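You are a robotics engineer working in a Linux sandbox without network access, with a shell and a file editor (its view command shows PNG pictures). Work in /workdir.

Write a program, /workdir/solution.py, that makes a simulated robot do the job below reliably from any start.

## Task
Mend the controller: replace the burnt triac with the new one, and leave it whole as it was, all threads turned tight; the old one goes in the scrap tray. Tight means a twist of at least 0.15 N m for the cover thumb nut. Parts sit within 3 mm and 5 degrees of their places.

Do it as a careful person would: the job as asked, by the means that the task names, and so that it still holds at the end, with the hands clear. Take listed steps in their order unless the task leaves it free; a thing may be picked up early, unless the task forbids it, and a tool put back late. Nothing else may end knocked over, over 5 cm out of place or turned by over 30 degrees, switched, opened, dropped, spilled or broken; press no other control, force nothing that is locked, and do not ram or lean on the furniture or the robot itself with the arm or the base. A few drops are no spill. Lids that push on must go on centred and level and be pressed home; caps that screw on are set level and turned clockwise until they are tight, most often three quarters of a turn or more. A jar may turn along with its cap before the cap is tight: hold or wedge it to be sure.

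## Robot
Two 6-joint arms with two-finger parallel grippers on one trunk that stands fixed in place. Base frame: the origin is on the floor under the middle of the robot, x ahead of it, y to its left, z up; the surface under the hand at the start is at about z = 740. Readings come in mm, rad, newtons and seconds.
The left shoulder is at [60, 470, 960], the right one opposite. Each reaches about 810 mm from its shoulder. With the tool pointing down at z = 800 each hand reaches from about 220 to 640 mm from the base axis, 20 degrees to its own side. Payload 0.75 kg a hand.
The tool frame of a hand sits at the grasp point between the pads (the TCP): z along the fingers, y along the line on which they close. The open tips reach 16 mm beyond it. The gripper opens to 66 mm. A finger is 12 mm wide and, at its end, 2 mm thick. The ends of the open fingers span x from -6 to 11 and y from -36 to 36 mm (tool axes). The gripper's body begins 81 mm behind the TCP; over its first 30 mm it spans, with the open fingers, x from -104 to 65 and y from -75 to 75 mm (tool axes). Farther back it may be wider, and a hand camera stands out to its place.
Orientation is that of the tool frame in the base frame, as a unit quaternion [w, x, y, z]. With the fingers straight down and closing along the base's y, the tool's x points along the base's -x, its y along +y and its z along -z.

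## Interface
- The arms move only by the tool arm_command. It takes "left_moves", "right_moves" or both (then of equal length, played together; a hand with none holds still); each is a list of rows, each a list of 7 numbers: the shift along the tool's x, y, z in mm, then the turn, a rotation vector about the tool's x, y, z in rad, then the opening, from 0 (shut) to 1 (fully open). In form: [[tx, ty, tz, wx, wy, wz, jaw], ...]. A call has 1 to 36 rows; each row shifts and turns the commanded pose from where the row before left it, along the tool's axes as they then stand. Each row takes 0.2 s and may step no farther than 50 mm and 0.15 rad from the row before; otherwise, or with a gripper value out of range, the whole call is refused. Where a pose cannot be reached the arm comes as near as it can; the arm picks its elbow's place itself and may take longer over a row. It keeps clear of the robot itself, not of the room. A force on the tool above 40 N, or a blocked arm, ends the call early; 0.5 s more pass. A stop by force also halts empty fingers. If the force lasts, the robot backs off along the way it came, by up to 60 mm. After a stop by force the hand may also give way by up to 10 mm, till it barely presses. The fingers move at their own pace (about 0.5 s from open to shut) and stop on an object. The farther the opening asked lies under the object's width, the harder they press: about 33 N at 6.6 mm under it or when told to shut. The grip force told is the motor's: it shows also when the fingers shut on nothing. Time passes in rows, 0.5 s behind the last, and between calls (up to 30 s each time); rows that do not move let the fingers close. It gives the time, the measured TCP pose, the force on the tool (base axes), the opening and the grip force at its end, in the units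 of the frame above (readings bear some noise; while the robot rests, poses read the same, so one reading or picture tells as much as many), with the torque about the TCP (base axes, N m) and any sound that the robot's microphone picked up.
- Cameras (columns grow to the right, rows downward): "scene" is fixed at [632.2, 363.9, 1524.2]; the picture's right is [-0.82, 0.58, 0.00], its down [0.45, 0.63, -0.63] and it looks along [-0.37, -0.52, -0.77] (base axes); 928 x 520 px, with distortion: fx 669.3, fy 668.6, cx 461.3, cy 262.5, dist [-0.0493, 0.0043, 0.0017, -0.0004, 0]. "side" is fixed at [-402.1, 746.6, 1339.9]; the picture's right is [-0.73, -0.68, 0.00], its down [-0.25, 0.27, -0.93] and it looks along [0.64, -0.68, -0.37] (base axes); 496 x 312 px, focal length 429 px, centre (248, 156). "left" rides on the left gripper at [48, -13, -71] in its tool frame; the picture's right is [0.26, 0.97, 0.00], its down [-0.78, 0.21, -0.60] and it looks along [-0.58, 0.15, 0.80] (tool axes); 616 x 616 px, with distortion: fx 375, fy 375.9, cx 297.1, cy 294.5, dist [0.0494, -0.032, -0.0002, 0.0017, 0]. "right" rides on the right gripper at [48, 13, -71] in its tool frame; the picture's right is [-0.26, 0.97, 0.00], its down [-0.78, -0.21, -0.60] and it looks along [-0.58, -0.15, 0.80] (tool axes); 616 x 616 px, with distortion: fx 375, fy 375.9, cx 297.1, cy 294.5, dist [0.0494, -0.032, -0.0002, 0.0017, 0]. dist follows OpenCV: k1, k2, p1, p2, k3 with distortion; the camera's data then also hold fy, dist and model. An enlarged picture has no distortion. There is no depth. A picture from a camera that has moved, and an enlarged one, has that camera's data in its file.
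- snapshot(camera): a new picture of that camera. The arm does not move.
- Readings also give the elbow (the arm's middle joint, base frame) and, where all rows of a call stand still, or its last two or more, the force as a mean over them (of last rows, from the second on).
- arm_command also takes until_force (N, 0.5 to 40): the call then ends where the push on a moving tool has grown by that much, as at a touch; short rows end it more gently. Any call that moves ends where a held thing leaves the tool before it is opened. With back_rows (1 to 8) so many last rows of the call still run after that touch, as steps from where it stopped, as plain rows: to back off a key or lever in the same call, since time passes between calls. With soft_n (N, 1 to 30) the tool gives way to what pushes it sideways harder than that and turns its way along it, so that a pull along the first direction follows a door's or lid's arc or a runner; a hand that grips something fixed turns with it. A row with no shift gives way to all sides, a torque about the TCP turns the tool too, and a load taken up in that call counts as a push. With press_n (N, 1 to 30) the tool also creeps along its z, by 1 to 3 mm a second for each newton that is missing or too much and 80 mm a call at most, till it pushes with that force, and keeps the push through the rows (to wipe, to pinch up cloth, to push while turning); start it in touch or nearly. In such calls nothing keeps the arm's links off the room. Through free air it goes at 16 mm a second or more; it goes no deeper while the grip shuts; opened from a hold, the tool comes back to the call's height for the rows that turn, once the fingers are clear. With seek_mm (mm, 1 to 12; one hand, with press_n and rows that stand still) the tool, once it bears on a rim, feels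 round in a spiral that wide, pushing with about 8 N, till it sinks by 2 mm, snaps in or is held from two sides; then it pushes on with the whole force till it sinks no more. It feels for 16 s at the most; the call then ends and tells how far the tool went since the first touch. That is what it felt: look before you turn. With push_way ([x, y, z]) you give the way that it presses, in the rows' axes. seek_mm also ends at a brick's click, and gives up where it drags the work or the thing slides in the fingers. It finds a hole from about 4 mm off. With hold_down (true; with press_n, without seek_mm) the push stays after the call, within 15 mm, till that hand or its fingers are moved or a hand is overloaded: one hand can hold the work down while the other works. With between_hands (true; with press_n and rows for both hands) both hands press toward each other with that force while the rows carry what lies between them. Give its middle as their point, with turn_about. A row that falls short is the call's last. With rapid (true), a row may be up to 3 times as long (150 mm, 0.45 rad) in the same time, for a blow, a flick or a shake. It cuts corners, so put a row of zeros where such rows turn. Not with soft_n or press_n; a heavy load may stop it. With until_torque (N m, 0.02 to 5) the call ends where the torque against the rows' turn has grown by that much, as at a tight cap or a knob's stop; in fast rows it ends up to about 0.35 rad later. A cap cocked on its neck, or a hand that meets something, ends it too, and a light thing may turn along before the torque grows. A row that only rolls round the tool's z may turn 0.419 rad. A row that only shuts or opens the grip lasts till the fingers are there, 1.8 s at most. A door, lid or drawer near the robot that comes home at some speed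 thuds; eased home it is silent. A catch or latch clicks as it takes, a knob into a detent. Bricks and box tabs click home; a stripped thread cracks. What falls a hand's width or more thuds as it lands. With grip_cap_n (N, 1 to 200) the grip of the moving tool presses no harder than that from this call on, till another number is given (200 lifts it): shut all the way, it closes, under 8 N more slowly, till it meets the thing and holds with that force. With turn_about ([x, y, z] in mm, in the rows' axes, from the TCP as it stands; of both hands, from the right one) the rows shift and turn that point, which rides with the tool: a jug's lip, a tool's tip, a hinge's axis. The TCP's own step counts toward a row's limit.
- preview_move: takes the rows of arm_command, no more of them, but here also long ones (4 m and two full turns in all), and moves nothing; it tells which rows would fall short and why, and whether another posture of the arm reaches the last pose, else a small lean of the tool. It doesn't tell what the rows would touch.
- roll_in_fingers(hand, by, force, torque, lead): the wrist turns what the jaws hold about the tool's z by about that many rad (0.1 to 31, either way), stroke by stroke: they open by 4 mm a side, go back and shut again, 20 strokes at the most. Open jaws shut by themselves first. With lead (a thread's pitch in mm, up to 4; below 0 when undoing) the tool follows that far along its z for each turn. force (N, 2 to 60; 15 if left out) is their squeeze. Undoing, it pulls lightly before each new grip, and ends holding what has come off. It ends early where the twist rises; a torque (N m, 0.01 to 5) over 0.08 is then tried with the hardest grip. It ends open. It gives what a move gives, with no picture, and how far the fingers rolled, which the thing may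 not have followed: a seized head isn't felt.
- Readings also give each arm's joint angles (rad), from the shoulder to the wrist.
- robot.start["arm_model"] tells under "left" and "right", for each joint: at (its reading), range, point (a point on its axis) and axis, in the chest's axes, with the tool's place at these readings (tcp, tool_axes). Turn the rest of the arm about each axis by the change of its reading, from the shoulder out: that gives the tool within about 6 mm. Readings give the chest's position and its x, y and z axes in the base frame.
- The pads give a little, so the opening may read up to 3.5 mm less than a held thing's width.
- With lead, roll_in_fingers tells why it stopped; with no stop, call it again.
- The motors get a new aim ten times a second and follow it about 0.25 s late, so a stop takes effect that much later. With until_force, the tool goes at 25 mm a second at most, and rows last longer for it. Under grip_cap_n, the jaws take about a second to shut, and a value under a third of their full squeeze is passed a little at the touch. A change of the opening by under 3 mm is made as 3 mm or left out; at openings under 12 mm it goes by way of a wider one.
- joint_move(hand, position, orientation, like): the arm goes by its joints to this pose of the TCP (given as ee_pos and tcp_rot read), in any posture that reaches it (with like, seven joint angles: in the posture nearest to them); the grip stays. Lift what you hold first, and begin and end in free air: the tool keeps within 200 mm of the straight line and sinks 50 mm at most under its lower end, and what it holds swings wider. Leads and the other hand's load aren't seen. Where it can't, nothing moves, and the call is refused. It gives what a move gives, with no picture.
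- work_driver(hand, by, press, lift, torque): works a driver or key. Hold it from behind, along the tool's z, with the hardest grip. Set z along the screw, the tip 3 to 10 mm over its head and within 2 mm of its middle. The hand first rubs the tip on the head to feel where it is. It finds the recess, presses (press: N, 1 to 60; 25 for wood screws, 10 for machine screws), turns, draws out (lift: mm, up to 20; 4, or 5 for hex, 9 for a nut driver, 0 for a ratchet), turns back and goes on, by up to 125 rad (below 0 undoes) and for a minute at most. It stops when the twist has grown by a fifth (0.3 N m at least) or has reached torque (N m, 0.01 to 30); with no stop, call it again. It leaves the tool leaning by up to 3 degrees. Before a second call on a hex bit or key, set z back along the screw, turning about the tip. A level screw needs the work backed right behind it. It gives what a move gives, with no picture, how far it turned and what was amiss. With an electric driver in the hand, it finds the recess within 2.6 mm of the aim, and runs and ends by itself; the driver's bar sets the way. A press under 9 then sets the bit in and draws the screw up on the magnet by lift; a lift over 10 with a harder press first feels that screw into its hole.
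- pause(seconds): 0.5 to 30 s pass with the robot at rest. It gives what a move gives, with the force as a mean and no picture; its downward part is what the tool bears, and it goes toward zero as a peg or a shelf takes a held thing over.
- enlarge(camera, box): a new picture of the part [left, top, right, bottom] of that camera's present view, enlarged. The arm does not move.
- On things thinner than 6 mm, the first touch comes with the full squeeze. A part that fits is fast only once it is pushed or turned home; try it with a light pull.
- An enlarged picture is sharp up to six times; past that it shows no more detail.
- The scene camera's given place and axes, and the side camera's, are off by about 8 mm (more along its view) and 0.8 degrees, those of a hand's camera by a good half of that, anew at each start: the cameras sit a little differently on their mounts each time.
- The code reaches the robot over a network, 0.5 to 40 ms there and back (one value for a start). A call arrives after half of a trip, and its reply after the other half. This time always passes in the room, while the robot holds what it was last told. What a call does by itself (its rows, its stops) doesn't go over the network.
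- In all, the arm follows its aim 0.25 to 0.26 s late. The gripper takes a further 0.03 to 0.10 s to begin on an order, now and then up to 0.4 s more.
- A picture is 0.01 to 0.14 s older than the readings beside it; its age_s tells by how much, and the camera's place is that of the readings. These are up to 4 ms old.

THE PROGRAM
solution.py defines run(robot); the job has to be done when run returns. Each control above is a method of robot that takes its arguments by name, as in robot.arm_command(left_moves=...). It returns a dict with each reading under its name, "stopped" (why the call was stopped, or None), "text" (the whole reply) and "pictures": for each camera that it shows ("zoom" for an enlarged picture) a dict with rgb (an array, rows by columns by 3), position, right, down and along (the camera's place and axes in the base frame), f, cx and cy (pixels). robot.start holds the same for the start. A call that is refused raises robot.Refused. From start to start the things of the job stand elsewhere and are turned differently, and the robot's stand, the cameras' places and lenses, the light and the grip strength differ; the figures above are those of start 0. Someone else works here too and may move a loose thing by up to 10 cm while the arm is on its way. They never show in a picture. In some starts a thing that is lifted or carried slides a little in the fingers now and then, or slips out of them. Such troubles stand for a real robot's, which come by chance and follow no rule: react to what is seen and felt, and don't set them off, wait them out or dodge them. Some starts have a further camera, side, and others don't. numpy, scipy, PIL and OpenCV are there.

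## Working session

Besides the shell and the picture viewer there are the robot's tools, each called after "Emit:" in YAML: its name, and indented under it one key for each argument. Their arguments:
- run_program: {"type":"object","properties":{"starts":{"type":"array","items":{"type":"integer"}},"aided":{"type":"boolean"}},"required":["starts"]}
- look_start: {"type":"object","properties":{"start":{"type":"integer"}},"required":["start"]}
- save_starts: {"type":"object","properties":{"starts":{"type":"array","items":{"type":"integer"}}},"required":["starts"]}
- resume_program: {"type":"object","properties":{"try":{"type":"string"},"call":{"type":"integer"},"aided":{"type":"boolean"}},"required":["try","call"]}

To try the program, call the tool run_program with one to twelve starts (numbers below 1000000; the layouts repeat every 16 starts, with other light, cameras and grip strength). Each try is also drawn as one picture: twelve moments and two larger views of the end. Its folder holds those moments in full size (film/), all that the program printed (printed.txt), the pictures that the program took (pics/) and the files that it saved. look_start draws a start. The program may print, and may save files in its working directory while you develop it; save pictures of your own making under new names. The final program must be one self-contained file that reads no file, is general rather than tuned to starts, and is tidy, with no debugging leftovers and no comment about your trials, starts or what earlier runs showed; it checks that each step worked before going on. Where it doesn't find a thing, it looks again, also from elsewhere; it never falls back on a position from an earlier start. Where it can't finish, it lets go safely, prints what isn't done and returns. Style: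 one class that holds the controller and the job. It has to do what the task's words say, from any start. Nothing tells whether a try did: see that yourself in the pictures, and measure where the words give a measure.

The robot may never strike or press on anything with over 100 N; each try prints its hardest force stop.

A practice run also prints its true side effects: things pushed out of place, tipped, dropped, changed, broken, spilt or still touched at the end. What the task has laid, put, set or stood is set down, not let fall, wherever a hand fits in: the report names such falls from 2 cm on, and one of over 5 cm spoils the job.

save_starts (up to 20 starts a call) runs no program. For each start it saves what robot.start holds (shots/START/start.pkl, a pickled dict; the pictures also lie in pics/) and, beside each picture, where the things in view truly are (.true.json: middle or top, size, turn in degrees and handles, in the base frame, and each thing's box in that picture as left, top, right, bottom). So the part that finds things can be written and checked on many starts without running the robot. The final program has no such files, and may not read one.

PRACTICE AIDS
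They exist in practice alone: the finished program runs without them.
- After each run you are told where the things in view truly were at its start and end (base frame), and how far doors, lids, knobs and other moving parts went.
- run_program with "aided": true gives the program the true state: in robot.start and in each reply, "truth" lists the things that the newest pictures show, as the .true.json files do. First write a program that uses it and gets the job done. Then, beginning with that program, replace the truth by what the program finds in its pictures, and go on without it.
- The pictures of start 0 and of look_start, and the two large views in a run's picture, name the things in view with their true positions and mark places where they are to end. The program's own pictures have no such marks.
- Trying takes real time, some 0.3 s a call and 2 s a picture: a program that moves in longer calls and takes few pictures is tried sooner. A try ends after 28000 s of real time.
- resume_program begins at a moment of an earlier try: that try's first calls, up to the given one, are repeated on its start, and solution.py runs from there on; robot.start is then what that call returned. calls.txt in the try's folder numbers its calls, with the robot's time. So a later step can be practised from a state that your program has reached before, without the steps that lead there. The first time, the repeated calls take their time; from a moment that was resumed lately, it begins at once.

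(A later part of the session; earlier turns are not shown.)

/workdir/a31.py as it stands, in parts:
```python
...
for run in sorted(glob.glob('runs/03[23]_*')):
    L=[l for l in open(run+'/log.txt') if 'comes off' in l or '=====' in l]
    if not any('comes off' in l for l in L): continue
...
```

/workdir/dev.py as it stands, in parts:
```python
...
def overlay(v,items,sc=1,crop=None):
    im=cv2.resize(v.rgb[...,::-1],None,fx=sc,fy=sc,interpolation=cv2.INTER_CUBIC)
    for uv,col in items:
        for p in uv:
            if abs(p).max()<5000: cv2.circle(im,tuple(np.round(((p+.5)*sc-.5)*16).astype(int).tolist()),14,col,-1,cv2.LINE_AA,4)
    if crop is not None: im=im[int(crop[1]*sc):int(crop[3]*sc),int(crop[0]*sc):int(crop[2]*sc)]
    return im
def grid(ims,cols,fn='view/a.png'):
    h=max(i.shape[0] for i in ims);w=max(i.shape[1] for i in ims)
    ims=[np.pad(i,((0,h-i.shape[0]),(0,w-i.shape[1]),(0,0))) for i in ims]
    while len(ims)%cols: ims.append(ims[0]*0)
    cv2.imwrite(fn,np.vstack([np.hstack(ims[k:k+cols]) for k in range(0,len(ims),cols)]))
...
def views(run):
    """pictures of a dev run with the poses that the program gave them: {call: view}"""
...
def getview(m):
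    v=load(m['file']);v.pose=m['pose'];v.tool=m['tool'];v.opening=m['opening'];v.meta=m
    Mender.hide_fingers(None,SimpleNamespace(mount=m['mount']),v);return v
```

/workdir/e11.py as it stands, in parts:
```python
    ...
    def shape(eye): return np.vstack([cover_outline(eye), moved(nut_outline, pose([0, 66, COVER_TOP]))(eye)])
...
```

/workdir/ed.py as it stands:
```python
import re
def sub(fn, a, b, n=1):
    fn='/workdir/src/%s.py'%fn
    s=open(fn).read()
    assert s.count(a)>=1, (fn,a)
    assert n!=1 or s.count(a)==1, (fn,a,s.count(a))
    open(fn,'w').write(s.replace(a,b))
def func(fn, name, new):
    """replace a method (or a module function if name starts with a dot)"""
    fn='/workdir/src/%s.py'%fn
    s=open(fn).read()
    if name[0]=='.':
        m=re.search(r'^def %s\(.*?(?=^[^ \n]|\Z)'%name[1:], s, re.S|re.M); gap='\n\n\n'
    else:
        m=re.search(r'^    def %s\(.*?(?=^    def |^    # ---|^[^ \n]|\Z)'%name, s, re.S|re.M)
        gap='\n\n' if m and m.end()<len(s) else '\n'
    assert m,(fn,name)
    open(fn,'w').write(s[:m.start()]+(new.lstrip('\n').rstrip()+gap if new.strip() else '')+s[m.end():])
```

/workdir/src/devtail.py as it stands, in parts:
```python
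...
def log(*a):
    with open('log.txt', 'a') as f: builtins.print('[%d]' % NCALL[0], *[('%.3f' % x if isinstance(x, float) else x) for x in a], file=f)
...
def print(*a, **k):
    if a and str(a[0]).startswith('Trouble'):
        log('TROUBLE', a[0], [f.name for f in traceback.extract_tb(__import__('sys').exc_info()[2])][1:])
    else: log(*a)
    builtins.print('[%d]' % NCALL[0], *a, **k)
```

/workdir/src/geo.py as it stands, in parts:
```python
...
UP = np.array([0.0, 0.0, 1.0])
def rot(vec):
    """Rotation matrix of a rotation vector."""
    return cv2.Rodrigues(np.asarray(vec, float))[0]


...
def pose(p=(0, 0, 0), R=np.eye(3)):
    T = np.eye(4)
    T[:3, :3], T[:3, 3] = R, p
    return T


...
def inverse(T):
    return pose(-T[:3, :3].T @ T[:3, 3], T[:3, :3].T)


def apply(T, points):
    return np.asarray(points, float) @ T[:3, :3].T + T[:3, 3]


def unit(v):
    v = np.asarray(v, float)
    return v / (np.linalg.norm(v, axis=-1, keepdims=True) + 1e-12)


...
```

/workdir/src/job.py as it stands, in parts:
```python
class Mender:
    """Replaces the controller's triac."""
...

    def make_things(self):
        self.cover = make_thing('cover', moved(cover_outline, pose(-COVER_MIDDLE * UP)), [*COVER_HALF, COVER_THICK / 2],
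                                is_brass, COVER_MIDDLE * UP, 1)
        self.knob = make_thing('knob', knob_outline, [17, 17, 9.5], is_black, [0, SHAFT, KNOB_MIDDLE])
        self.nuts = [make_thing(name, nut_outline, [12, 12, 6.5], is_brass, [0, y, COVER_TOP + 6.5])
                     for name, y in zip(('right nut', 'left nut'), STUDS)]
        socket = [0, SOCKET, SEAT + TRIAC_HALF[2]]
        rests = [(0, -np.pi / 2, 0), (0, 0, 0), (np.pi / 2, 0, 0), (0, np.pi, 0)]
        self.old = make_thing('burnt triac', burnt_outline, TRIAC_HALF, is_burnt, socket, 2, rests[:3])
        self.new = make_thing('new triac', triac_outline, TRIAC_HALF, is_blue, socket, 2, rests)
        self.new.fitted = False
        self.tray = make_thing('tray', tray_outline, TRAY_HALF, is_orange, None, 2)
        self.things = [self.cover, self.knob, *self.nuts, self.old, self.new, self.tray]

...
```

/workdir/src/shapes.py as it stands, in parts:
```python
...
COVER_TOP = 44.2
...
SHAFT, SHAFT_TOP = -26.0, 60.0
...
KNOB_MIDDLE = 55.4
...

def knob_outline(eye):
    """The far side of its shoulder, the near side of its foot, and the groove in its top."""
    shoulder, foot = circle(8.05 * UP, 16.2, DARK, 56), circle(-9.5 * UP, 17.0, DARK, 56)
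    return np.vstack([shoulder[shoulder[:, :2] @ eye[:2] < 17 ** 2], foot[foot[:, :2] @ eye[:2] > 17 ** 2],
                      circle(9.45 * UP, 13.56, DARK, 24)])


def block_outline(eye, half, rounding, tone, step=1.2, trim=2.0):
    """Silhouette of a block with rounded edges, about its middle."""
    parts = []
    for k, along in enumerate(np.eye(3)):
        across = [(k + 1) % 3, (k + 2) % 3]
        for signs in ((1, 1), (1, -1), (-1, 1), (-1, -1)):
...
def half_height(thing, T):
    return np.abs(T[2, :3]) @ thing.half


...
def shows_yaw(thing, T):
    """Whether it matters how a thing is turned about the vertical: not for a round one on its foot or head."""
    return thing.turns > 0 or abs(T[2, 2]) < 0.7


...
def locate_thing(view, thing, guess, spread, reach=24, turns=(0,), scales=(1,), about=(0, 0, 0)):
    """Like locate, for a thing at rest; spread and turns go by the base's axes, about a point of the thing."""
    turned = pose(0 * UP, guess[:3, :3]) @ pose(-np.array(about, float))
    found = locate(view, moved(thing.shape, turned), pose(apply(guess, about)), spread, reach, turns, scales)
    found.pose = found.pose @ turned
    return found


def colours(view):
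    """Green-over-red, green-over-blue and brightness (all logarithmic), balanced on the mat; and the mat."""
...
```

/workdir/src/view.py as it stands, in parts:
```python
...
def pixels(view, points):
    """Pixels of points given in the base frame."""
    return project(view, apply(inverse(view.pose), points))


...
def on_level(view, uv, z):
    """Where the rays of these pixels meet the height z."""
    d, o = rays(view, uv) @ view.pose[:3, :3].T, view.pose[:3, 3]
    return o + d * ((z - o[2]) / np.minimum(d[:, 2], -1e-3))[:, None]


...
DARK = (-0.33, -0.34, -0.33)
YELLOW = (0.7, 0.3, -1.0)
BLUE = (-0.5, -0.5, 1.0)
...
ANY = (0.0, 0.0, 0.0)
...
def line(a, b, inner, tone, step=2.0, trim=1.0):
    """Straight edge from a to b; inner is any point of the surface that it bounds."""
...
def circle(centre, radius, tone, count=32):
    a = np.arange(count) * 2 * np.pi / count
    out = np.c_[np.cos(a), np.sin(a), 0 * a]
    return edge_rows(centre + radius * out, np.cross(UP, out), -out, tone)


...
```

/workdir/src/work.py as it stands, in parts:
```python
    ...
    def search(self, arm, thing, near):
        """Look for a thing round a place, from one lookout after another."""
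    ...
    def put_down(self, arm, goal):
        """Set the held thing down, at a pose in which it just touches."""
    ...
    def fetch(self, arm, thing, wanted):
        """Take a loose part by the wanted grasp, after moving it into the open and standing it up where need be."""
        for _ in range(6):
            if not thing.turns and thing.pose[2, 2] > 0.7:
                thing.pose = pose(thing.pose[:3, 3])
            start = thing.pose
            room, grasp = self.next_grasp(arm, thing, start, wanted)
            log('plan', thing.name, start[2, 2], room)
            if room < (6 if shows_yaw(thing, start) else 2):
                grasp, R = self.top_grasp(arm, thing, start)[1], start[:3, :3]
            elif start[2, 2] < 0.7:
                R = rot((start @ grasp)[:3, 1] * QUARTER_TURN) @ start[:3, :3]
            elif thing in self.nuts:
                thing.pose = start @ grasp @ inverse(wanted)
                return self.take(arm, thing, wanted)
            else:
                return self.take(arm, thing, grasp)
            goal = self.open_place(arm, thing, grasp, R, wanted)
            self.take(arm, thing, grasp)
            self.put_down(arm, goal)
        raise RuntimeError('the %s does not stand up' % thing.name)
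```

View /workdir/view/a.png

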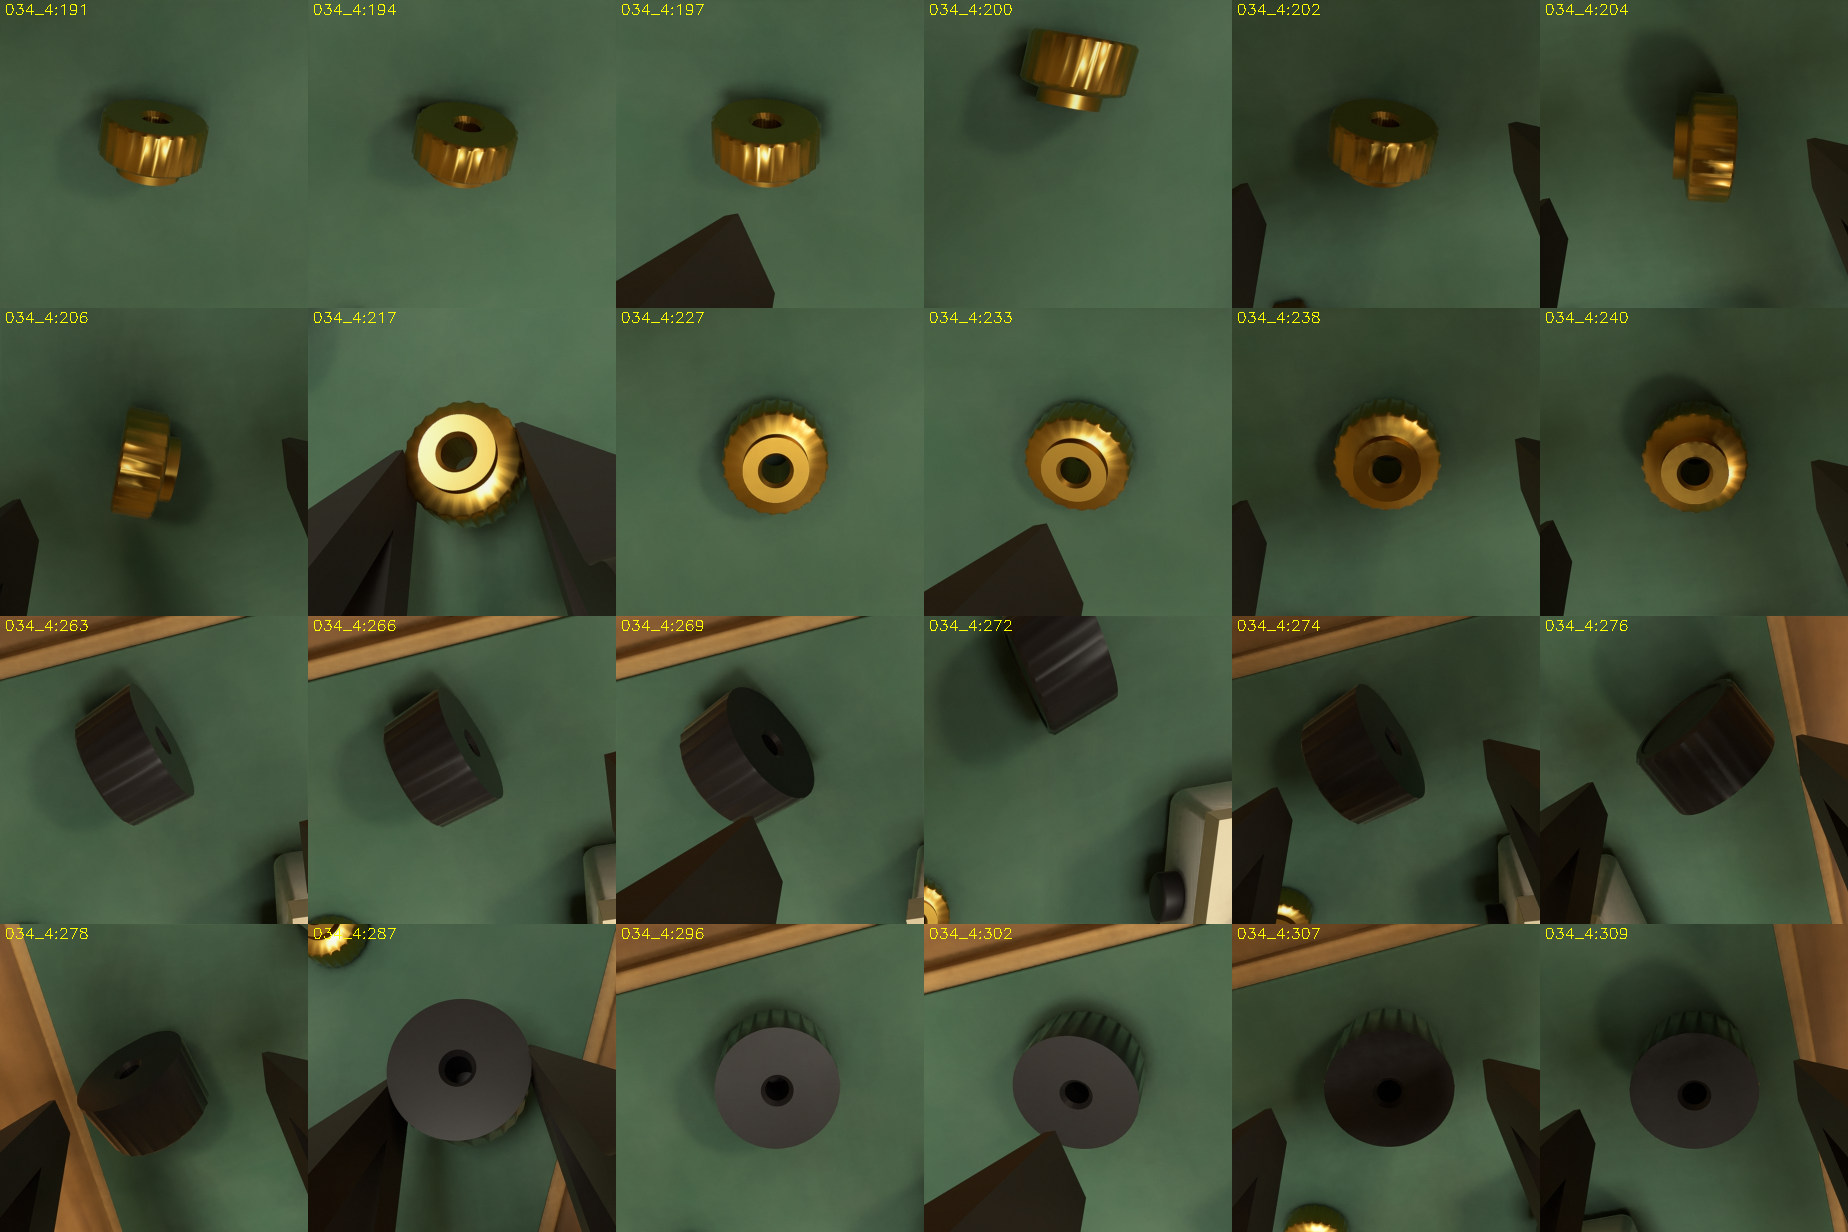

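```bash
cd /workdir; cat > e25.py <<'E'
from ed import *
func('shapes','.nut_outline','''
def drum_outline(eye, low, high, tone, count=56):
    """What is in view of a drum between two rings (radius, height)."""
    parts, middle = [], (low[1] + high[1]) / 2 * UP
    for (radius, z), outward in ((low, -1), (high, 1)):
        ring = circle(z * UP, radius, tone, count)
        ring[:, 6:9] = unit(middle - ring[:, :3])
        near = ring[:, :2] @ eye[:2] > radius ** 2
        if (eye[2] - z) * outward > 0.15 * np.linalg.norm(eye):
            ring[near, 9:] = ANY
            parts.append(ring)
        else:
            parts.append(ring[near])
    distance = np.hypot(*eye[:2])
    if distance > 0.7 * np.linalg.norm(eye):
        for side in (-1, 1):
            out = rot(UP * side * np.arccos(low[0] / distance)) @ eye * [1, 1, 0] / distance
            parts.append(line(low[0] * out + low[1] * UP, high[0] * out + high[1] * UP, middle, tone, 1.2, 0.5))
    return np.vstack(parts)


def nut_outline(eye):
    """From above, its flat top and its bore; from elsewhere, also its knurled rim and its collar."""
    height = unit(eye)[2]
    parts = [circle(6.5 * np.sign(height) * UP, 4.0, DARK, 28)] if abs(height) > 0.35 else []
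    if height > 0.65:
        top = circle(6.5 * UP, 11.3, YELLOW, 56)
        top[top[:, :2] @ eye[:2] > 0, 9:] = ANY
        return np.vstack(parts + [top])
    parts.append(drum_outline(eye, (11.4, -2.6), (11.4, 6.5), YELLOW))
    if height < 0.45:
        collar = drum_outline(eye, (6.9, -6.5), (6.9, -3.0), ANY if height < -0.35 else YELLOW, 48)
        parts.append(collar[collar[:, 2] < -3.1])
    return np.vstack(parts)
''')
func('shapes','.knob_outline','''
def knob_outline(eye):
    """From above, the far side of its shoulder, the near side of its foot and the groove in its top;
    from elsewhere, its silhouette and its bore."""
    height = unit(eye)[2]
    if height > 0.65:
        shoulder, foot = circle(8.05 * UP, 16.2, DARK, 56), circle(-9.5 * UP, 17.0, DARK, 56)
        return np.vstack([shoulder[shoulder[:, :2] @ eye[:2] < 17 ** 2], foot[foot[:, :2] @ eye[:2] > 17 ** 2],
                          circle(9.45 * UP, 13.56, DARK, 24)])
    bore = [circle(-9.5 * UP, 4.3, DARK, 48 if height < -0.65 else 16)] if height < -0.35 else []
    return np.vstack([drum_outline(eye, (17.0, -9.5), (16.2, 8.05), DARK)] + bore)
''')
sub('job',"is_black, [0, SHAFT, KNOB_MIDDLE])","is_black, [0, SHAFT, KNOB_MIDDLE], 0, rests[:3])")
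sub('job',"is_brass, [0, y, COVER_TOP + 6.5])","is_brass, [0, y, COVER_TOP + 6.5], 0, rests[:3])")
sub('job',"        rests = [(0, -np.pi / 2, 0), (0, 0, 0), (np.pi / 2, 0, 0), (0, np.pi, 0)]\n","")
sub('job',"    def make_things(self):\n","    def make_things(self):\n        rests = [(0, 0, 0), (0, -np.pi / 2, 0), (0, np.pi, 0), (np.pi / 2, 0, 0)]\n")
sub('job',"socket, 2, rests[:3])","socket, 2, rests)")
E
python3 e25.py; cat > a33.py <<'E'
from dev import *
m=Mender.__new__(Mender); m.make_things()
def hyp(v,thing,p,level):
    out=[]
    for R in thing.rests:
        yawed=shows_yaw(thing,R); h=level+half_height(thing,pose(0*UP,R))
        c=on_level(v,pixels(v,p),h)[0]+[1.5,-1,0]
        reach=int(7*v.f[0]/np.linalg.norm(v.pose[:3,3]-c)); t=time.time()
        f=locate_thing(v,thing,pose(c,R),[10,10,3.2,.02,.02,9 if yawed else .001],reach,np.arange(0,6.28,np.pi/24) if yawed else (0,))
        f.t=time.time()-t; out.append(f)
    return out
if __name__=='__main__':
    V=views('runs/034_start4'); ims=[]
    for ns,thing,p in (([191,194,197,200,202,204,206,208],m.nuts[0],[381,-268,763]),([227,230,233,236,238,240,242],m.nuts[0],[384,-269,757]),([174],m.nuts[0],V[174]['poses']['right nut'][:3,3]),
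                   ([263,266,269,272,274,276,278,280],m.knob,[319,-215,767]),([296,299,302,305,307,309,311],m.knob,[324,-226,760]),([244],m.knob,V[244]['poses']['knob'][:3,3])):
        for n in ns:
            v=getview(V[n]); F=hyp(v,thing,np.array(p,float),V[n]['level']); b=max(F,key=lambda f:f.fit*min(f.seen,.9))
            print(n,' '.join('%.2f/%.2f'%(f.fit,f.seen) for f in F),b.pose[:3,3],b.pose[:3,2],'%.1fs'%sum(f.t for f in F))
            rows=thing.shape(apply(inverse(b.pose),v.pose[:3,3])); uv=pixels(v,apply(b.pose,rows[:,:3]))
            ims.append(cv2.resize(overlay(v,[(uv,(0,0,255))],1,(150,130,470,450)),(320,320)) if n not in(200,272,236,305) else cv2.resize(overlay(v,[(uv,(0,0,255))],1),(320,320)))
    grid(ims[:16:1][:8]+ims[8:12]+ims[16:28],6)
E
python3 a33.py
```

```text
191 0.25/1.00 0.78/1.00 0.29/1.00 [ 376.09 -270.21  766.65] [-0.93  0.38 -0.  ] 0.4s
194 0.39/1.00 0.76/1.00 0.28/1.00 [ 376.97 -270.14  763.64] [-0.93  0.38  0.  ] 0.4s
197 0.40/1.00 0.70/1.00 0.25/1.00 [ 377.25 -269.55  763.34] [-0.93  0.38  0.  ] 0.4s
200 0.20/1.00 0.80/1.00 0.25/1.00 [ 377.39 -270.37  764.51] [-0.93  0.38  0.01] 0.3s
202 0.31/1.00 0.68/1.00 0.30/1.00 [ 376.69 -270.04  765.04] [-0.93  0.38 -0.01] 0.4s
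204 0.29/1.00 0.73/1.00 0.29/1.00 [ 378.04 -270.49  762.39] [-0.93  0.37 -0.01] 0.4s
206 0.29/1.00 0.77/1.00 0.27/1.00 [ 377.47 -269.14  764.1 ] [-0.93  0.38  0.  ] 0.3s
208 0.23/1.00 0.47/1.00 0.24/1.00 [ 381.04 -271.75  765.14] [-0.94  0.33 -0.01] 0.3s
227 0.64/1.00 0.33/1.00 0.51/1.00 [ 378.16 -270.79  759.53] [-0.  0.  1.] 0.3s
230 0.61/1.00 0.36/1.00 0.53/1.00 [ 376.83 -270.42  759.26] [-0.  0.  1.] 0.4s
233 0.61/1.00 0.31/1.00 0.57/1.00 [ 377.47 -268.27  759.72] [0. 0. 1.] 0.4s
236 0.51/1.00 0.33/1.00 0.47/1.00 [ 379.82 -271.58  757.79] [0. 0. 1.] 0.3s
238 0.60/1.00 0.34/1.00 0.47/1.00 [ 378.93 -270.49  756.45] [ 0. -0.  1.] 0.4s
240 0.54/1.00 0.32/1.00 0.51/1.00 [ 380.68 -271.96  756.48] [ 0. -0.  1.] 0.4s
242 0.61/1.00 0.35/1.00 0.46/1.00 [ 380.39 -269.39  756.64] [-0. -0.  1.] 0.4s
174 0.82/1.00 0.35/1.00 0.45/1.00 [ 369.95 -271.16  758.73] [-0.    0.02  1.  ] 0.4s
263 0.19/1.00 0.34/1.00 0.15/1.00 [ 315.24 -217.37  767.18] [-0.22  0.98 -0.  ] 0.2s
266 0.20/1.00 0.38/1.00 0.19/1.00 [ 315.38 -216.84  767.7 ] [ 0.36 -0.93 -0.01] 0.2s
269 0.30/0.96 0.62/0.94 0.19/0.90 [ 314.59 -215.81  767.59] [ 0.33 -0.94 -0.04] 0.2s
272 0.21/0.70 0.31/0.99 0.17/0.81 [ 320.33 -220.46  768.64] [-0.97 -0.26 -0.  ] 0.2s
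274 0.21/1.00 0.61/1.00 0.14/1.00 [ 315.92 -216.48  766.79] [ 0.33 -0.94 -0.02] 0.3s
276 0.17/1.00 0.74/1.00 0.13/1.00 [ 316.25 -216.89  766.9 ] [ 0.32 -0.95  0.01] 0.3s
278 0.25/1.00 0.59/1.00 0.16/1.00 [ 315.17 -216.25  766.39] [ 0.33 -0.94 -0.04] 0.3s
280 0.30/1.00 0.77/1.00 0.15/1.00 [ 315.   -216.05  767.22] [ 0.33 -0.94 -0.03] 0.2s
296 0.21/1.00 0.24/1.00 0.82/1.00 [ 319.99 -227.3   761.14] [-0.01  0.   -1.  ] 0.2s
299 0.30/1.00 0.23/1.00 0.78/1.00 [ 320.13 -227.44  760.19] [-0.  0. -1.] 0.3s
302 0.27/0.93 0.30/0.99 0.78/0.97 [ 320.12 -227.12  760.41] [-0.  0. -1.] 0.3s
305 0.11/0.89 0.19/0.90 0.44/0.86 [ 320.53 -228.17  761.96] [-0. -0. -1.] 0.2s
307 0.28/1.00 0.20/1.00 0.64/1.00 [ 320.55 -227.18  760.2 ] [-0.01  0.01 -1.  ] 0.3s
309 0.23/1.00 0.22/1.00 0.84/1.00 [ 321.22 -227.18  760.15] [ 0. -0. -1.] 0.3s
311 0.44/1.00 0.23/1.00 0.76/1.00 [ 320.45 -226.79  760.21] [ 0.    0.01 -1.  ] 0.3s
244 0.75/1.00 0.28/1.00 0.35/1.00 [ 329.76 -208.48  760.62] [ 0.02 -0.01  1.  ] 0.3s
```

View /workdir/view/a.png

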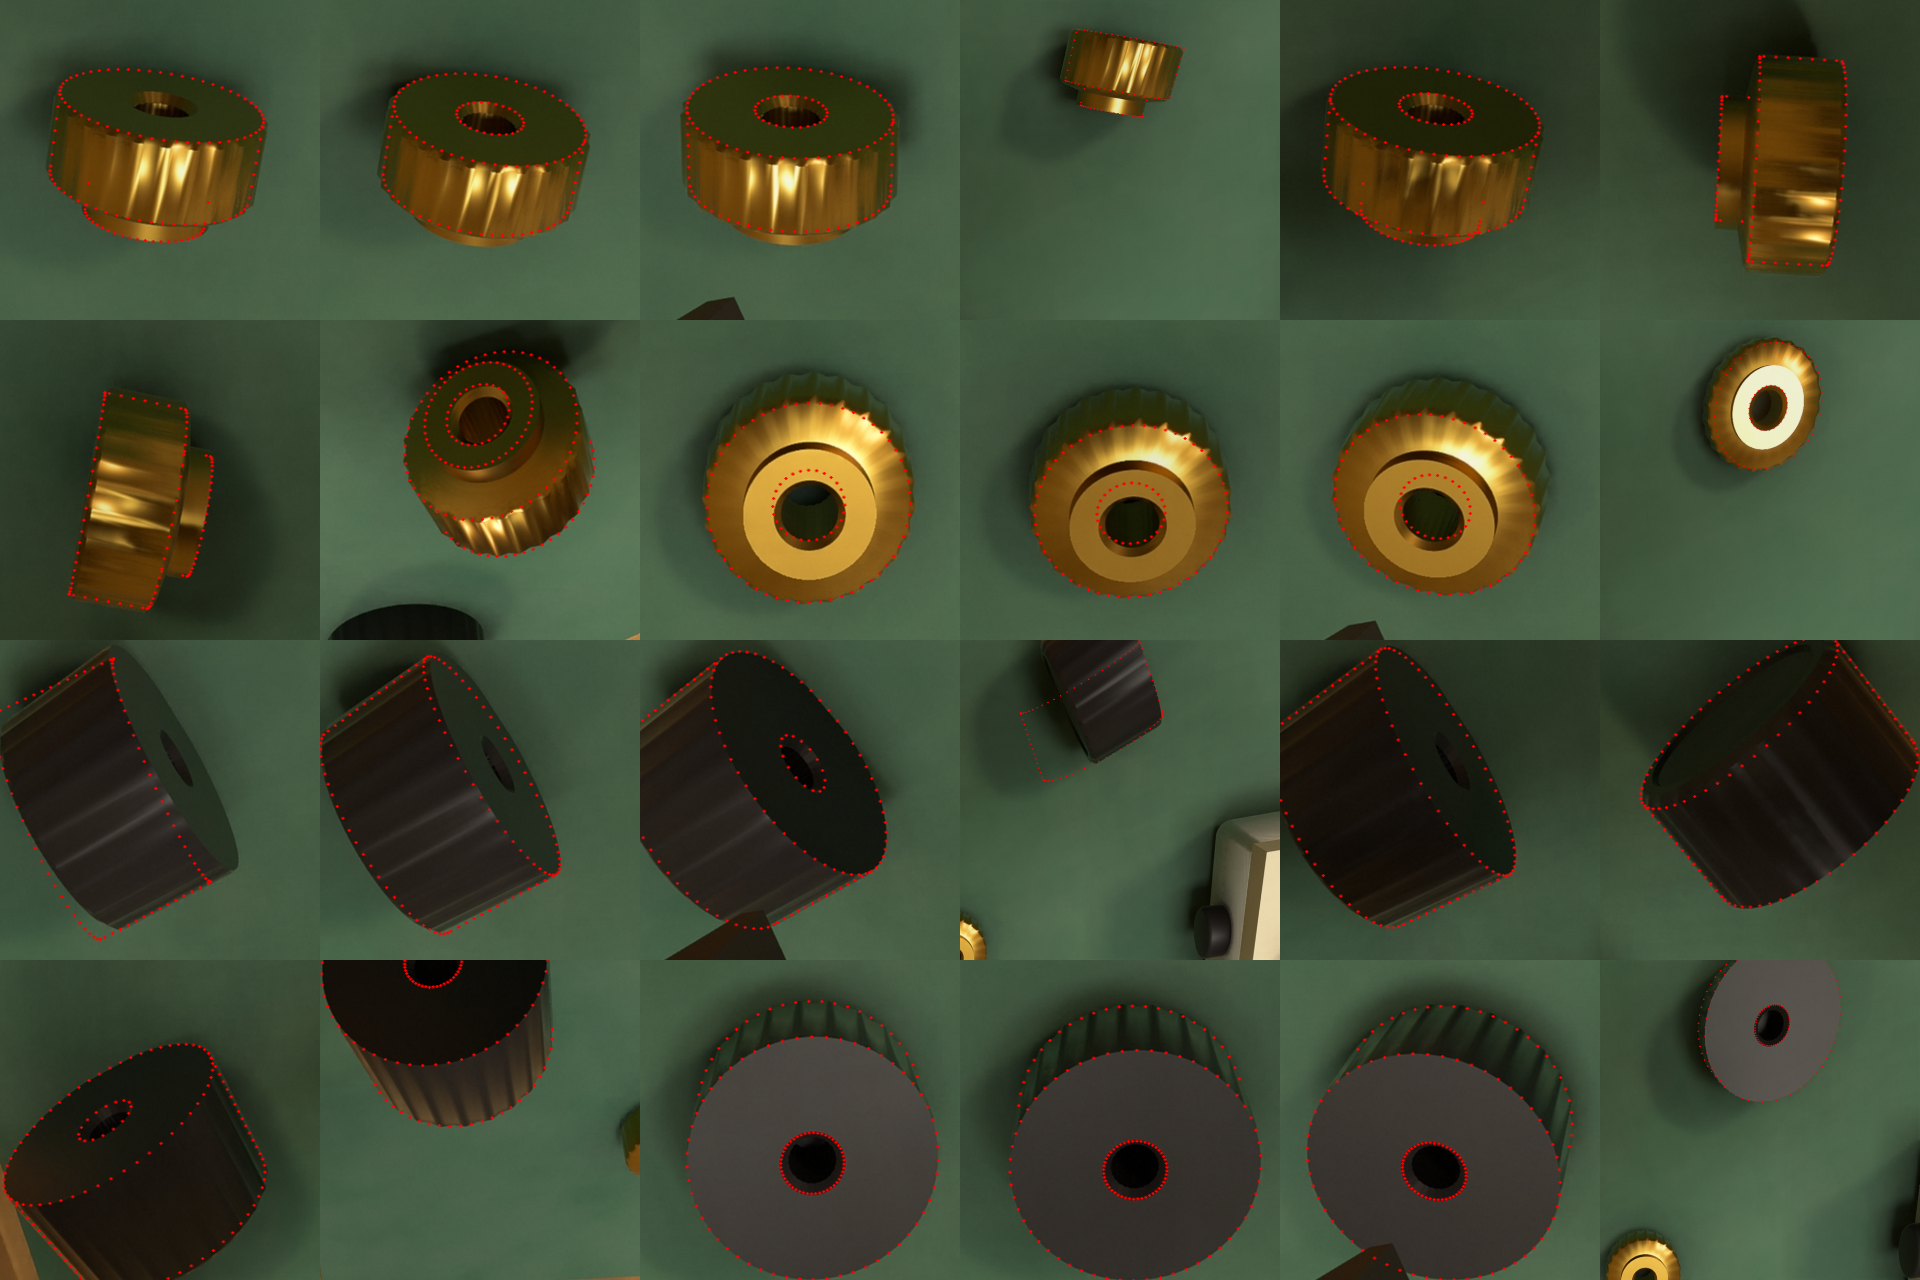

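```bash
cd /workdir; cat > a34.py <<'E'
from dev import *
V=views('runs/034_start4')
def nut(P):
    def nut_outline(eye):
        height = unit(eye)[2]
        parts = [circle(6.5 * np.sign(height) * UP, 4.0 if height>0 else P['bore'], DARK, 28)] if abs(height) > 0.35 else []
        if height > -0.65: parts.append(drum_outline(eye, (P['r'], P['z']), (P['r'], P['top']), YELLOW))
        else:
            ring = circle(P['z']*UP, P['r2'], YELLOW, 40); parts.append(ring)
        if height < 0.45:
            collar = drum_outline(eye, (P['rc'], -6.5), (P['rc'], -3.0), ANY if height < -0.35 else YELLOW, 48)
            parts.append(collar[collar[:, 2] < -3.1])
        return np.vstack(parts)
    return nut_outline
def knob(P):
    def knob_outline(eye):
        height = unit(eye)[2]
        bore = [circle(-9.5 * UP, P['bore'], DARK, 48 if height < -0.65 else 16)] if height < -0.35 else []
        return np.vstack([drum_outline(eye, (P['r0'], P['z0']), (P['r1'], P['z1']), (P['t']-.33,-.34-P['t'],-.33))] + bore)
    return knob_outline
def side(p,a): return pose(p,rot(UP*np.arctan2(-a[1],-a[0]))@rot([0,-np.pi/2,0]))
def flip(p): return pose(p,rot([0,np.pi,0]))
sets={'nut':(nut,dict(bore=3.8,r=11.6,z=-2.6,top=6.5,r2=11.4,rc=6.9),[(n,side([377.3,-270,763.5],[-.93,.38])) for n in (191,194,197,200,202,204,206,208)]+[(n,flip([380,-270.5,757.5])) for n in (227,230,233,236,238,240,242)]),
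 'knob':(knob,dict(bore=4.3,r0=17,z0=-9.5,r1=16.2,z1=8.05,t=0.3),[(n,side([315.4,-216.4,767],[.33,-.94])) for n in (263,266,269,272,274,276,278,280)]+[(n,flip([320.3,-227.2,760.3])) for n in (296,299,302,305,307,309,311)])}
f,P,data=sets[sys.argv[1]]
data=[(getview(V[n]),T) for n,T in data]
def score(P):
    th=SimpleNamespace(shape=f(P)); return np.array([locate_thing(v,th,T,[10,10,3,.02,.02,.3 if abs(T[2,2])<.5 else .001],30).fit for v,T in data])
best=score(P);print(best)
for step in (0.4,0.4,0.2,0.1):
    for k in P:
        for d in (step,-step):
            Q=dict(P);Q[k]=round(Q[k]+d,2);s=score(Q)
            if s.mean()>best.mean()+0.002: P,best=Q,s;break
    print(P,best,flush=True)
E
(python3 a34.py nut > /tmp/n.txt &) ; python3 a34.py knob; sleep 20; cat /tmp/n.txt
```

```text
[0.58 0.77 0.65 0.55 0.78 0.74 0.59 0.76 0.81 0.8  0.79 0.44 0.76 0.86 0.75]
{'bore': 4.3, 'r0': 16.6, 'z0': -9.5, 'r1': 16.2, 'z1': 8.05, 't': 0.7} [0.48 0.77 0.59 0.55 0.84 0.69 0.66 0.65 0.9  0.88 0.92 0.73 0.78 0.89 0.8 ]
{'bore': 4.3, 'r0': 16.6, 'z0': -9.5, 'r1': 16.2, 'z1': 8.05, 't': 1.1} [0.48 0.78 0.56 0.55 0.84 0.65 0.74 0.65 0.9  0.89 0.91 0.82 0.78 0.89 0.78]
{'bore': 4.3, 'r0': 16.8, 'z0': -9.5, 'r1': 16.2, 'z1': 8.25, 't': 1.1} [0.56 0.79 0.87 0.55 0.87 0.74 0.75 0.71 0.91 0.88 0.87 0.83 0.77 0.9  0.78]
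{'bore': 4.3, 'r0': 16.8, 'z0': -9.5, 'r1': 16.2, 'z1': 8.35, 't': 1.0} [0.65 0.82 0.85 0.59 0.88 0.73 0.74 0.71 0.91 0.88 0.87 0.83 0.77 0.89 0.77]
[0.75 0.7  0.7  0.71 0.68 0.74 0.74 0.63 0.45 0.45 0.39 0.48 0.66 0.74 0.69]
{'bore': 3.8, 'r': 11.2, 'z': -2.6, 'top': 6.5, 'r2': 11.4, 'rc': 7.3} [0.73 0.78 0.73 0.72 0.62 0.75 0.69 0.57 0.79 0.81 0.81 0.78 0.68 0.77 0.71]
{'bore': 3.8, 'r': 11.2, 'z': -3.0, 'top': 6.5, 'r2': 11.4, 'rc': 7.3} [0.79 0.82 0.81 0.77 0.65 0.74 0.79 0.65 0.82 0.81 0.83 0.8  0.72 0.8  0.74]
{'bore': 3.8, 'r': 11.4, 'z': -3.0, 'top': 6.5, 'r2': 11.4, 'rc': 7.1} [0.83 0.86 0.84 0.77 0.64 0.71 0.83 0.67 0.84 0.78 0.78 0.9  0.69 0.82 0.76]
{'bore': 3.8, 'r': 11.4, 'z': -2.9, 'top': 6.5, 'r2': 11.4, 'rc': 7.1} [0.83 0.86 0.84 0.8  0.69 0.75 0.81 0.69 0.87 0.79 0.8  0.91 0.7  0.84 0.77]
```

```bash
cd /workdir; cat > e26.py <<'E'
from ed import *
func('shapes','.nut_outline','''
def nut_outline(eye):
    """From above, its flat top and its bore; from elsewhere, also its knurled rim and its collar."""
    height = unit(eye)[2]
    parts = [circle(6.5 * np.sign(height) * UP, 4.0 if height > 0 else 3.8, DARK, 28)] if abs(height) > 0.35 else []
    if height > 0.65:
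        top = circle(6.5 * UP, 11.3, YELLOW, 56)
        top[top[:, :2] @ eye[:2] > 0, 9:] = ANY
        return np.vstack(parts + [top])
    parts.append(drum_outline(eye, (11.4, -2.9), (11.4, 6.5), YELLOW) if height > -0.65
                 else circle(-2.9 * UP, 11.4, YELLOW, 40))
    if height < 0.45:
        collar = drum_outline(eye, (7.1, -6.5), (7.1, -3.0), ANY if height < -0.35 else YELLOW, 48)
        parts.append(collar[collar[:, 2] < -3.1])
    return np.vstack(parts)
''')
sub('shapes',"drum_outline(eye, (17.0, -9.5), (16.2, 8.05), DARK)","drum_outline(eye, (16.8, -9.5), (16.2, 8.35), BLACK)")
sub('view',"YELLOW = (","BLACK = (0.67, -1.34, -0.33)\nYELLOW = (")
E
python3 e26.py; python3 a33.py; cat > a35.py <<'E'
# upright things in the zooms of ordinary runs: do the other rests beat the true one?
from a33 import *
import re
for run in sorted(glob.glob('runs/033_*'))[:12]:
    V=views(run); out=[]
    L=[l for l in open(run+'/log.txt') if ' sight ' in l and ('nut' in l or 'knob' in l)]
    for l in L:
        n=int(l[1:l.index(']')]); name=' '.join(l.split()[2:4]) if 'nut' in l else 'knob'
        if n not in V: continue
        p=V[n]['poses'][name][:3,3]
        if p[2]>775: continue
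        th=m.knob if name=='knob' else m.nuts[0]
        F=hyp(getview(V[n]),th,p,V[n]['level']); out.append(name[-4:]+' '+'/'.join('%.2f'%f.fit for f in F))
    print(run[5:],' | '.join(out))
E
python3 a35.py
```

```text
191 0.25/1.00 0.83/1.00 0.30/1.00 [ 376.38 -270.28  765.66] [-0.93  0.38 -0.  ] 0.4s
194 0.39/1.00 0.86/1.00 0.32/1.00 [ 377.09 -270.15  763.41] [-0.93  0.38  0.  ] 0.3s
197 0.40/1.00 0.84/1.00 0.30/1.00 [ 377.26 -269.56  763.32] [-0.93  0.38  0.  ] 0.3s
200 0.20/1.00 0.81/1.00 0.29/1.00 [ 377.42 -270.28  764.18] [-0.93  0.37  0.  ] 0.3s
202 0.31/1.00 0.68/1.00 0.36/1.00 [ 377.11 -270.08  764.08] [-0.93  0.38 -0.01] 0.3s
204 0.29/1.00 0.74/1.00 0.29/1.00 [ 378.03 -270.48  762.48] [-0.93  0.37 -0.  ] 0.3s
206 0.29/1.00 0.79/1.00 0.28/1.00 [ 377.42 -269.48  763.26] [-0.93  0.37 -0.  ] 0.3s
208 0.24/1.00 0.69/1.00 0.23/1.00 [ 382.37 -272.81  766.91] [-0.93  0.38 -0.  ] 0.3s
227 0.64/1.00 0.35/1.00 0.85/1.00 [ 375.98 -270.31  768.71] [ 0.01 -0.   -1.  ] 0.4s
230 0.61/1.00 0.34/1.00 0.79/1.00 [ 373.95 -270.06  767.93] [ 0.01 -0.   -1.  ] 0.4s
233 0.61/1.00 0.32/1.00 0.80/1.00 [ 375.26 -266.38  768.12] [ 0.   -0.01 -1.  ] 0.4s
236 0.51/1.00 0.30/1.00 0.91/1.00 [ 378.71 -273.87  769.06] [ 0.    0.01 -1.  ] 0.3s
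238 0.60/1.00 0.33/1.00 0.70/1.00 [ 377.24 -269.93  763.18] [-0.01  0.   -1.  ] 0.4s
240 0.54/1.00 0.28/1.00 0.83/1.00 [ 380.06 -273.49  763.38] [ 0.   -0.01 -1.  ] 0.4s
242 0.61/1.00 0.35/1.00 0.77/1.00 [ 380.7  -267.68  763.36] [ 0.    0.01 -1.  ] 0.4s
174 0.82/1.00 0.29/1.00 0.44/1.00 [ 369.61 -268.94  757.37] [-0.    0.01  1.  ] 0.3s
263 0.19/1.00 0.46/1.00 0.15/1.00 [ 313.62 -217.04  767.42] [-0.27  0.96  0.  ] 0.2s
266 0.20/1.00 0.77/1.00 0.19/1.00 [ 315.15 -216.34  767.52] [ 0.33 -0.94 -0.04] 0.2s
269 0.30/0.96 0.46/0.94 0.19/0.97 [ 315.34 -215.05  766.57] [-0.39  0.92  0.01] 0.3s
272 0.21/0.70 0.35/0.98 0.20/0.82 [ 320.67 -219.61  766.21] [-0.97 -0.26 -0.  ] 0.2s
274 0.21/1.00 0.89/1.00 0.16/1.00 [ 315.41 -216.16  767.52] [ 0.33 -0.94 -0.04] 0.3s
276 0.17/1.00 0.74/1.00 0.17/1.00 [ 316.09 -217.07  767.68] [ 0.32 -0.95 -0.01] 0.3s
278 0.25/1.00 0.74/1.00 0.18/1.00 [ 315.35 -215.78  767.43] [ 0.33 -0.94 -0.05] 0.3s
280 0.30/1.00 0.69/1.00 0.13/1.00 [ 314.9  -215.45  767.64] [ 0.33 -0.94 -0.04] 0.2s
296 0.21/1.00 0.19/1.00 0.91/1.00 [ 319.18 -227.14  763.4 ] [-0.01  0.   -1.  ] 0.3s
299 0.30/1.00 0.23/1.00 0.87/1.00 [ 318.89 -227.27  762.78] [-0.  0. -1.] 0.3s
302 0.27/0.93 0.29/0.99 0.88/0.97 [ 319.1  -226.24  762.76] [-0. -0. -1.] 0.3s
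305 0.11/0.89 0.12/1.00 0.83/0.86 [ 320.33 -228.67  763.37] [-0.   -0.01 -1.  ] 0.2s
307 0.28/1.00 0.27/1.00 0.76/1.00 [ 320.06 -227.07  761.25] [-0.  0. -1.] 0.3s
309 0.23/1.00 0.20/1.00 0.88/1.00 [ 320.97 -227.87  761.49] [ 0.   -0.01 -1.  ] 0.3s
311 0.44/1.00 0.29/1.00 0.78/1.00 [ 320.52 -226.39  761.19] [ 0.    0.01 -1.  ] 0.3s
244 0.79/1.00 0.30/1.00 0.42/1.00 [ 329.15 -208.13  761.22] [0. 0. 1.] 0.3s
033_start1  nut 0.83/0.41/0.37 |  nut 0.82/0.36/0.47 | knob 0.88/0.38/0.43
033_start10  nut 0.77/0.40/0.36 |  nut 0.76/0.34/0.38 |  nut 0.76/0.34/0.37 | knob 0.84/0.27/0.31
033_start14  nut 0.82/0.41/0.34 |  nut 0.77/0.43/0.26 | knob 0.88/0.38/0.42
033_start15  nut 0.77/0.47/0.36 |  nut 0.74/0.40/0.34 | knob 0.85/0.39/0.40
033_start16  nut 0.71/0.24/0.43 |  nut 0.70/0.37/0.39 | knob 0.81/0.42/0.49
033_start18  nut 0.81/0.32/0.31 |  nut 0.76/0.34/0.36 | knob 0.85/0.28/0.26
033_start19  nut 0.80/0.28/0.33 |  nut 0.74/0.29/0.33 | knob 0.80/0.24/0.31
033_start21 
033_start23  nut 0.86/0.29/0.30 |  nut 0.80/0.27/0.35
033_start28  nut 0.80/0.30/0.34 |  nut 0.73/0.30/0.34 | knob 0.81/0.29/0.31
033_start4  nut 0.82/0.28/0.22 |  nut 0.79/0.26/0.24 | knob 0.86/0.21/0.30 | knob 0.88/0.27/0.33
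033_start6  nut 0.85/0.34/0.35 |  nut 0.88/0.31/0.32 |  nut 0.81/0.34/0.34 | knob 0.85/0.30/0.33
```

```bash
cd /workdir; cat > e27.py <<'E'
from ed import *
sub('shapes',"4.0 if height > 0 else 3.8, DARK","4.0, DARK")
sub('shapes',"drum_outline(eye, (11.4, -2.9), (11.4, 6.5), YELLOW)","drum_outline(eye, (11.5, -2.9), (11.5, 6.5), YELLOW)")
sub('shapes',"circle(-2.9 * UP, 11.4, YELLOW, 40)","circle(-2.7 * UP, 11.9, YELLOW, 40)")
sub('shapes',"(7.1, -6.5), (7.1, -3.0)","(7.45, -6.5), (7.45, -3.0)")
sub('shapes',"(16.8, -9.5)","(16.9, -9.5)")
sub('work',"""            self.put_down(arm, goal)
        raise RuntimeError('the %s does not stand up'""","""            self.put_down(arm, goal)
            if not thing.turns:
                self.search(arm, thing, goal[:3, 3])
        raise RuntimeError('the %s does not stand up'""")
E
python3 e27.py; python3 a33.py | head -16; cat > a36.py <<'E'
from dev import *
V=views('runs/034_start4'); ims=[]
for ns,f,p in (([190,193,196,226],is_brass,[378,-270,762]),([262,265,268,295,298,301,304],is_black,[317,-222,765])):
    for n in ns:
        v=getview(V[n]); a,b,l,g=colours(v); mask=f(a,b,l)&(v.hidden==0); uv=pixels(v,np.array(p,float)).astype(int)
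        im=v.rgb[...,::-1].copy(); im2=im.copy(); im2[mask]=(255,0,255)
        c=lambda i:cv2.resize(np.pad(i,((60,60),(60,60),(0,0)))[uv[1]:uv[1]+120,uv[0]:uv[0]+120],(200,200))
        print(n,a[uv[1]+12,uv[0]+12],b[uv[1]+12,uv[0]+12],l[uv[1]+12,uv[0]+12])
        ims.append(np.vstack([c(im),c(im2)]))
grid(ims,6)
E
python3 a36.py
```

```text
191 0.25/1.00 0.86/1.00 0.34/1.00 [ 377.03 -270.36  763.67] [-0.93  0.38 -0.  ] 0.3s
194 0.39/1.00 0.85/1.00 0.30/1.00 [ 377.74 -270.23  762.13] [-0.93  0.37  0.  ] 0.3s
197 0.40/1.00 0.84/1.00 0.25/1.00 [ 377.72 -270.    762.16] [-0.93  0.38  0.  ] 0.3s
200 0.20/1.00 0.79/1.00 0.24/1.00 [ 377.51 -270.12  763.49] [-0.93  0.38  0.  ] 0.2s
202 0.31/1.00 0.67/1.00 0.24/1.00 [ 377.62 -270.22  762.84] [-0.93  0.38 -0.  ] 0.3s
204 0.29/1.00 0.78/1.00 0.29/1.00 [ 378.33 -269.81  762.34] [-0.93  0.38 -0.01] 0.4s
206 0.29/1.00 0.77/1.00 0.27/1.00 [ 377.28 -269.58  763.18] [-0.93  0.38  0.01] 0.4s
208 0.31/1.00 0.71/1.00 0.29/1.00 [ 378.97 -270.56  763.5 ] [-0.93  0.38  0.  ] 0.3s
227 0.64/1.00 0.33/1.00 0.91/1.00 [ 379.26 -270.93  759.61] [-0. -0. -1.] 0.3s
230 0.61/1.00 0.34/1.00 0.86/1.00 [ 378.52 -270.58  759.4 ] [-0.  0. -1.] 0.3s
233 0.61/1.00 0.34/1.00 0.84/1.00 [ 378.92 -269.64  759.38] [-0.  0. -1.] 0.3s
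236 0.51/1.00 0.30/1.00 0.92/1.00 [ 379.7  -271.92  759.44] [ 0.  0. -1.] 0.2s
238 0.60/1.00 0.34/1.00 0.73/1.00 [ 379.72 -270.66  758.08] [-0.01  0.01 -1.  ] 0.4s
240 0.54/1.00 0.34/1.00 0.87/1.00 [ 380.81 -271.29  758.44] [ 0.   -0.01 -1.  ] 0.4s
242 0.61/1.00 0.32/1.00 0.76/1.00 [ 380.25 -270.08  758.17] [ 0.    0.01 -1.  ] 0.4s
174 0.79/1.00 0.29/1.00 0.40/1.00 [ 369.39 -268.13  756.86] [-0.    0.01  1.  ] 0.3s
190 -0.065285385 0.4528434 -0.03020668
193 0.06620222 0.3657033 -0.11643314
196 0.0075019 0.41419122 -0.12656021
226 -0.30055612 0.99467635 -0.091012
262 -0.060566604 0.04522559 -0.88253474
265 -0.0673489 0.06450316 -0.9598961
268 -0.0703935 0.051083773 -1.005383
295 -0.012776554 0.022018164 -0.493093
298 -0.02162522 0.042642325 -0.6547165
301 -0.02565068 0.041341513 -0.6290288
304 0.009885371 -0.00061801076 -0.08503866
```

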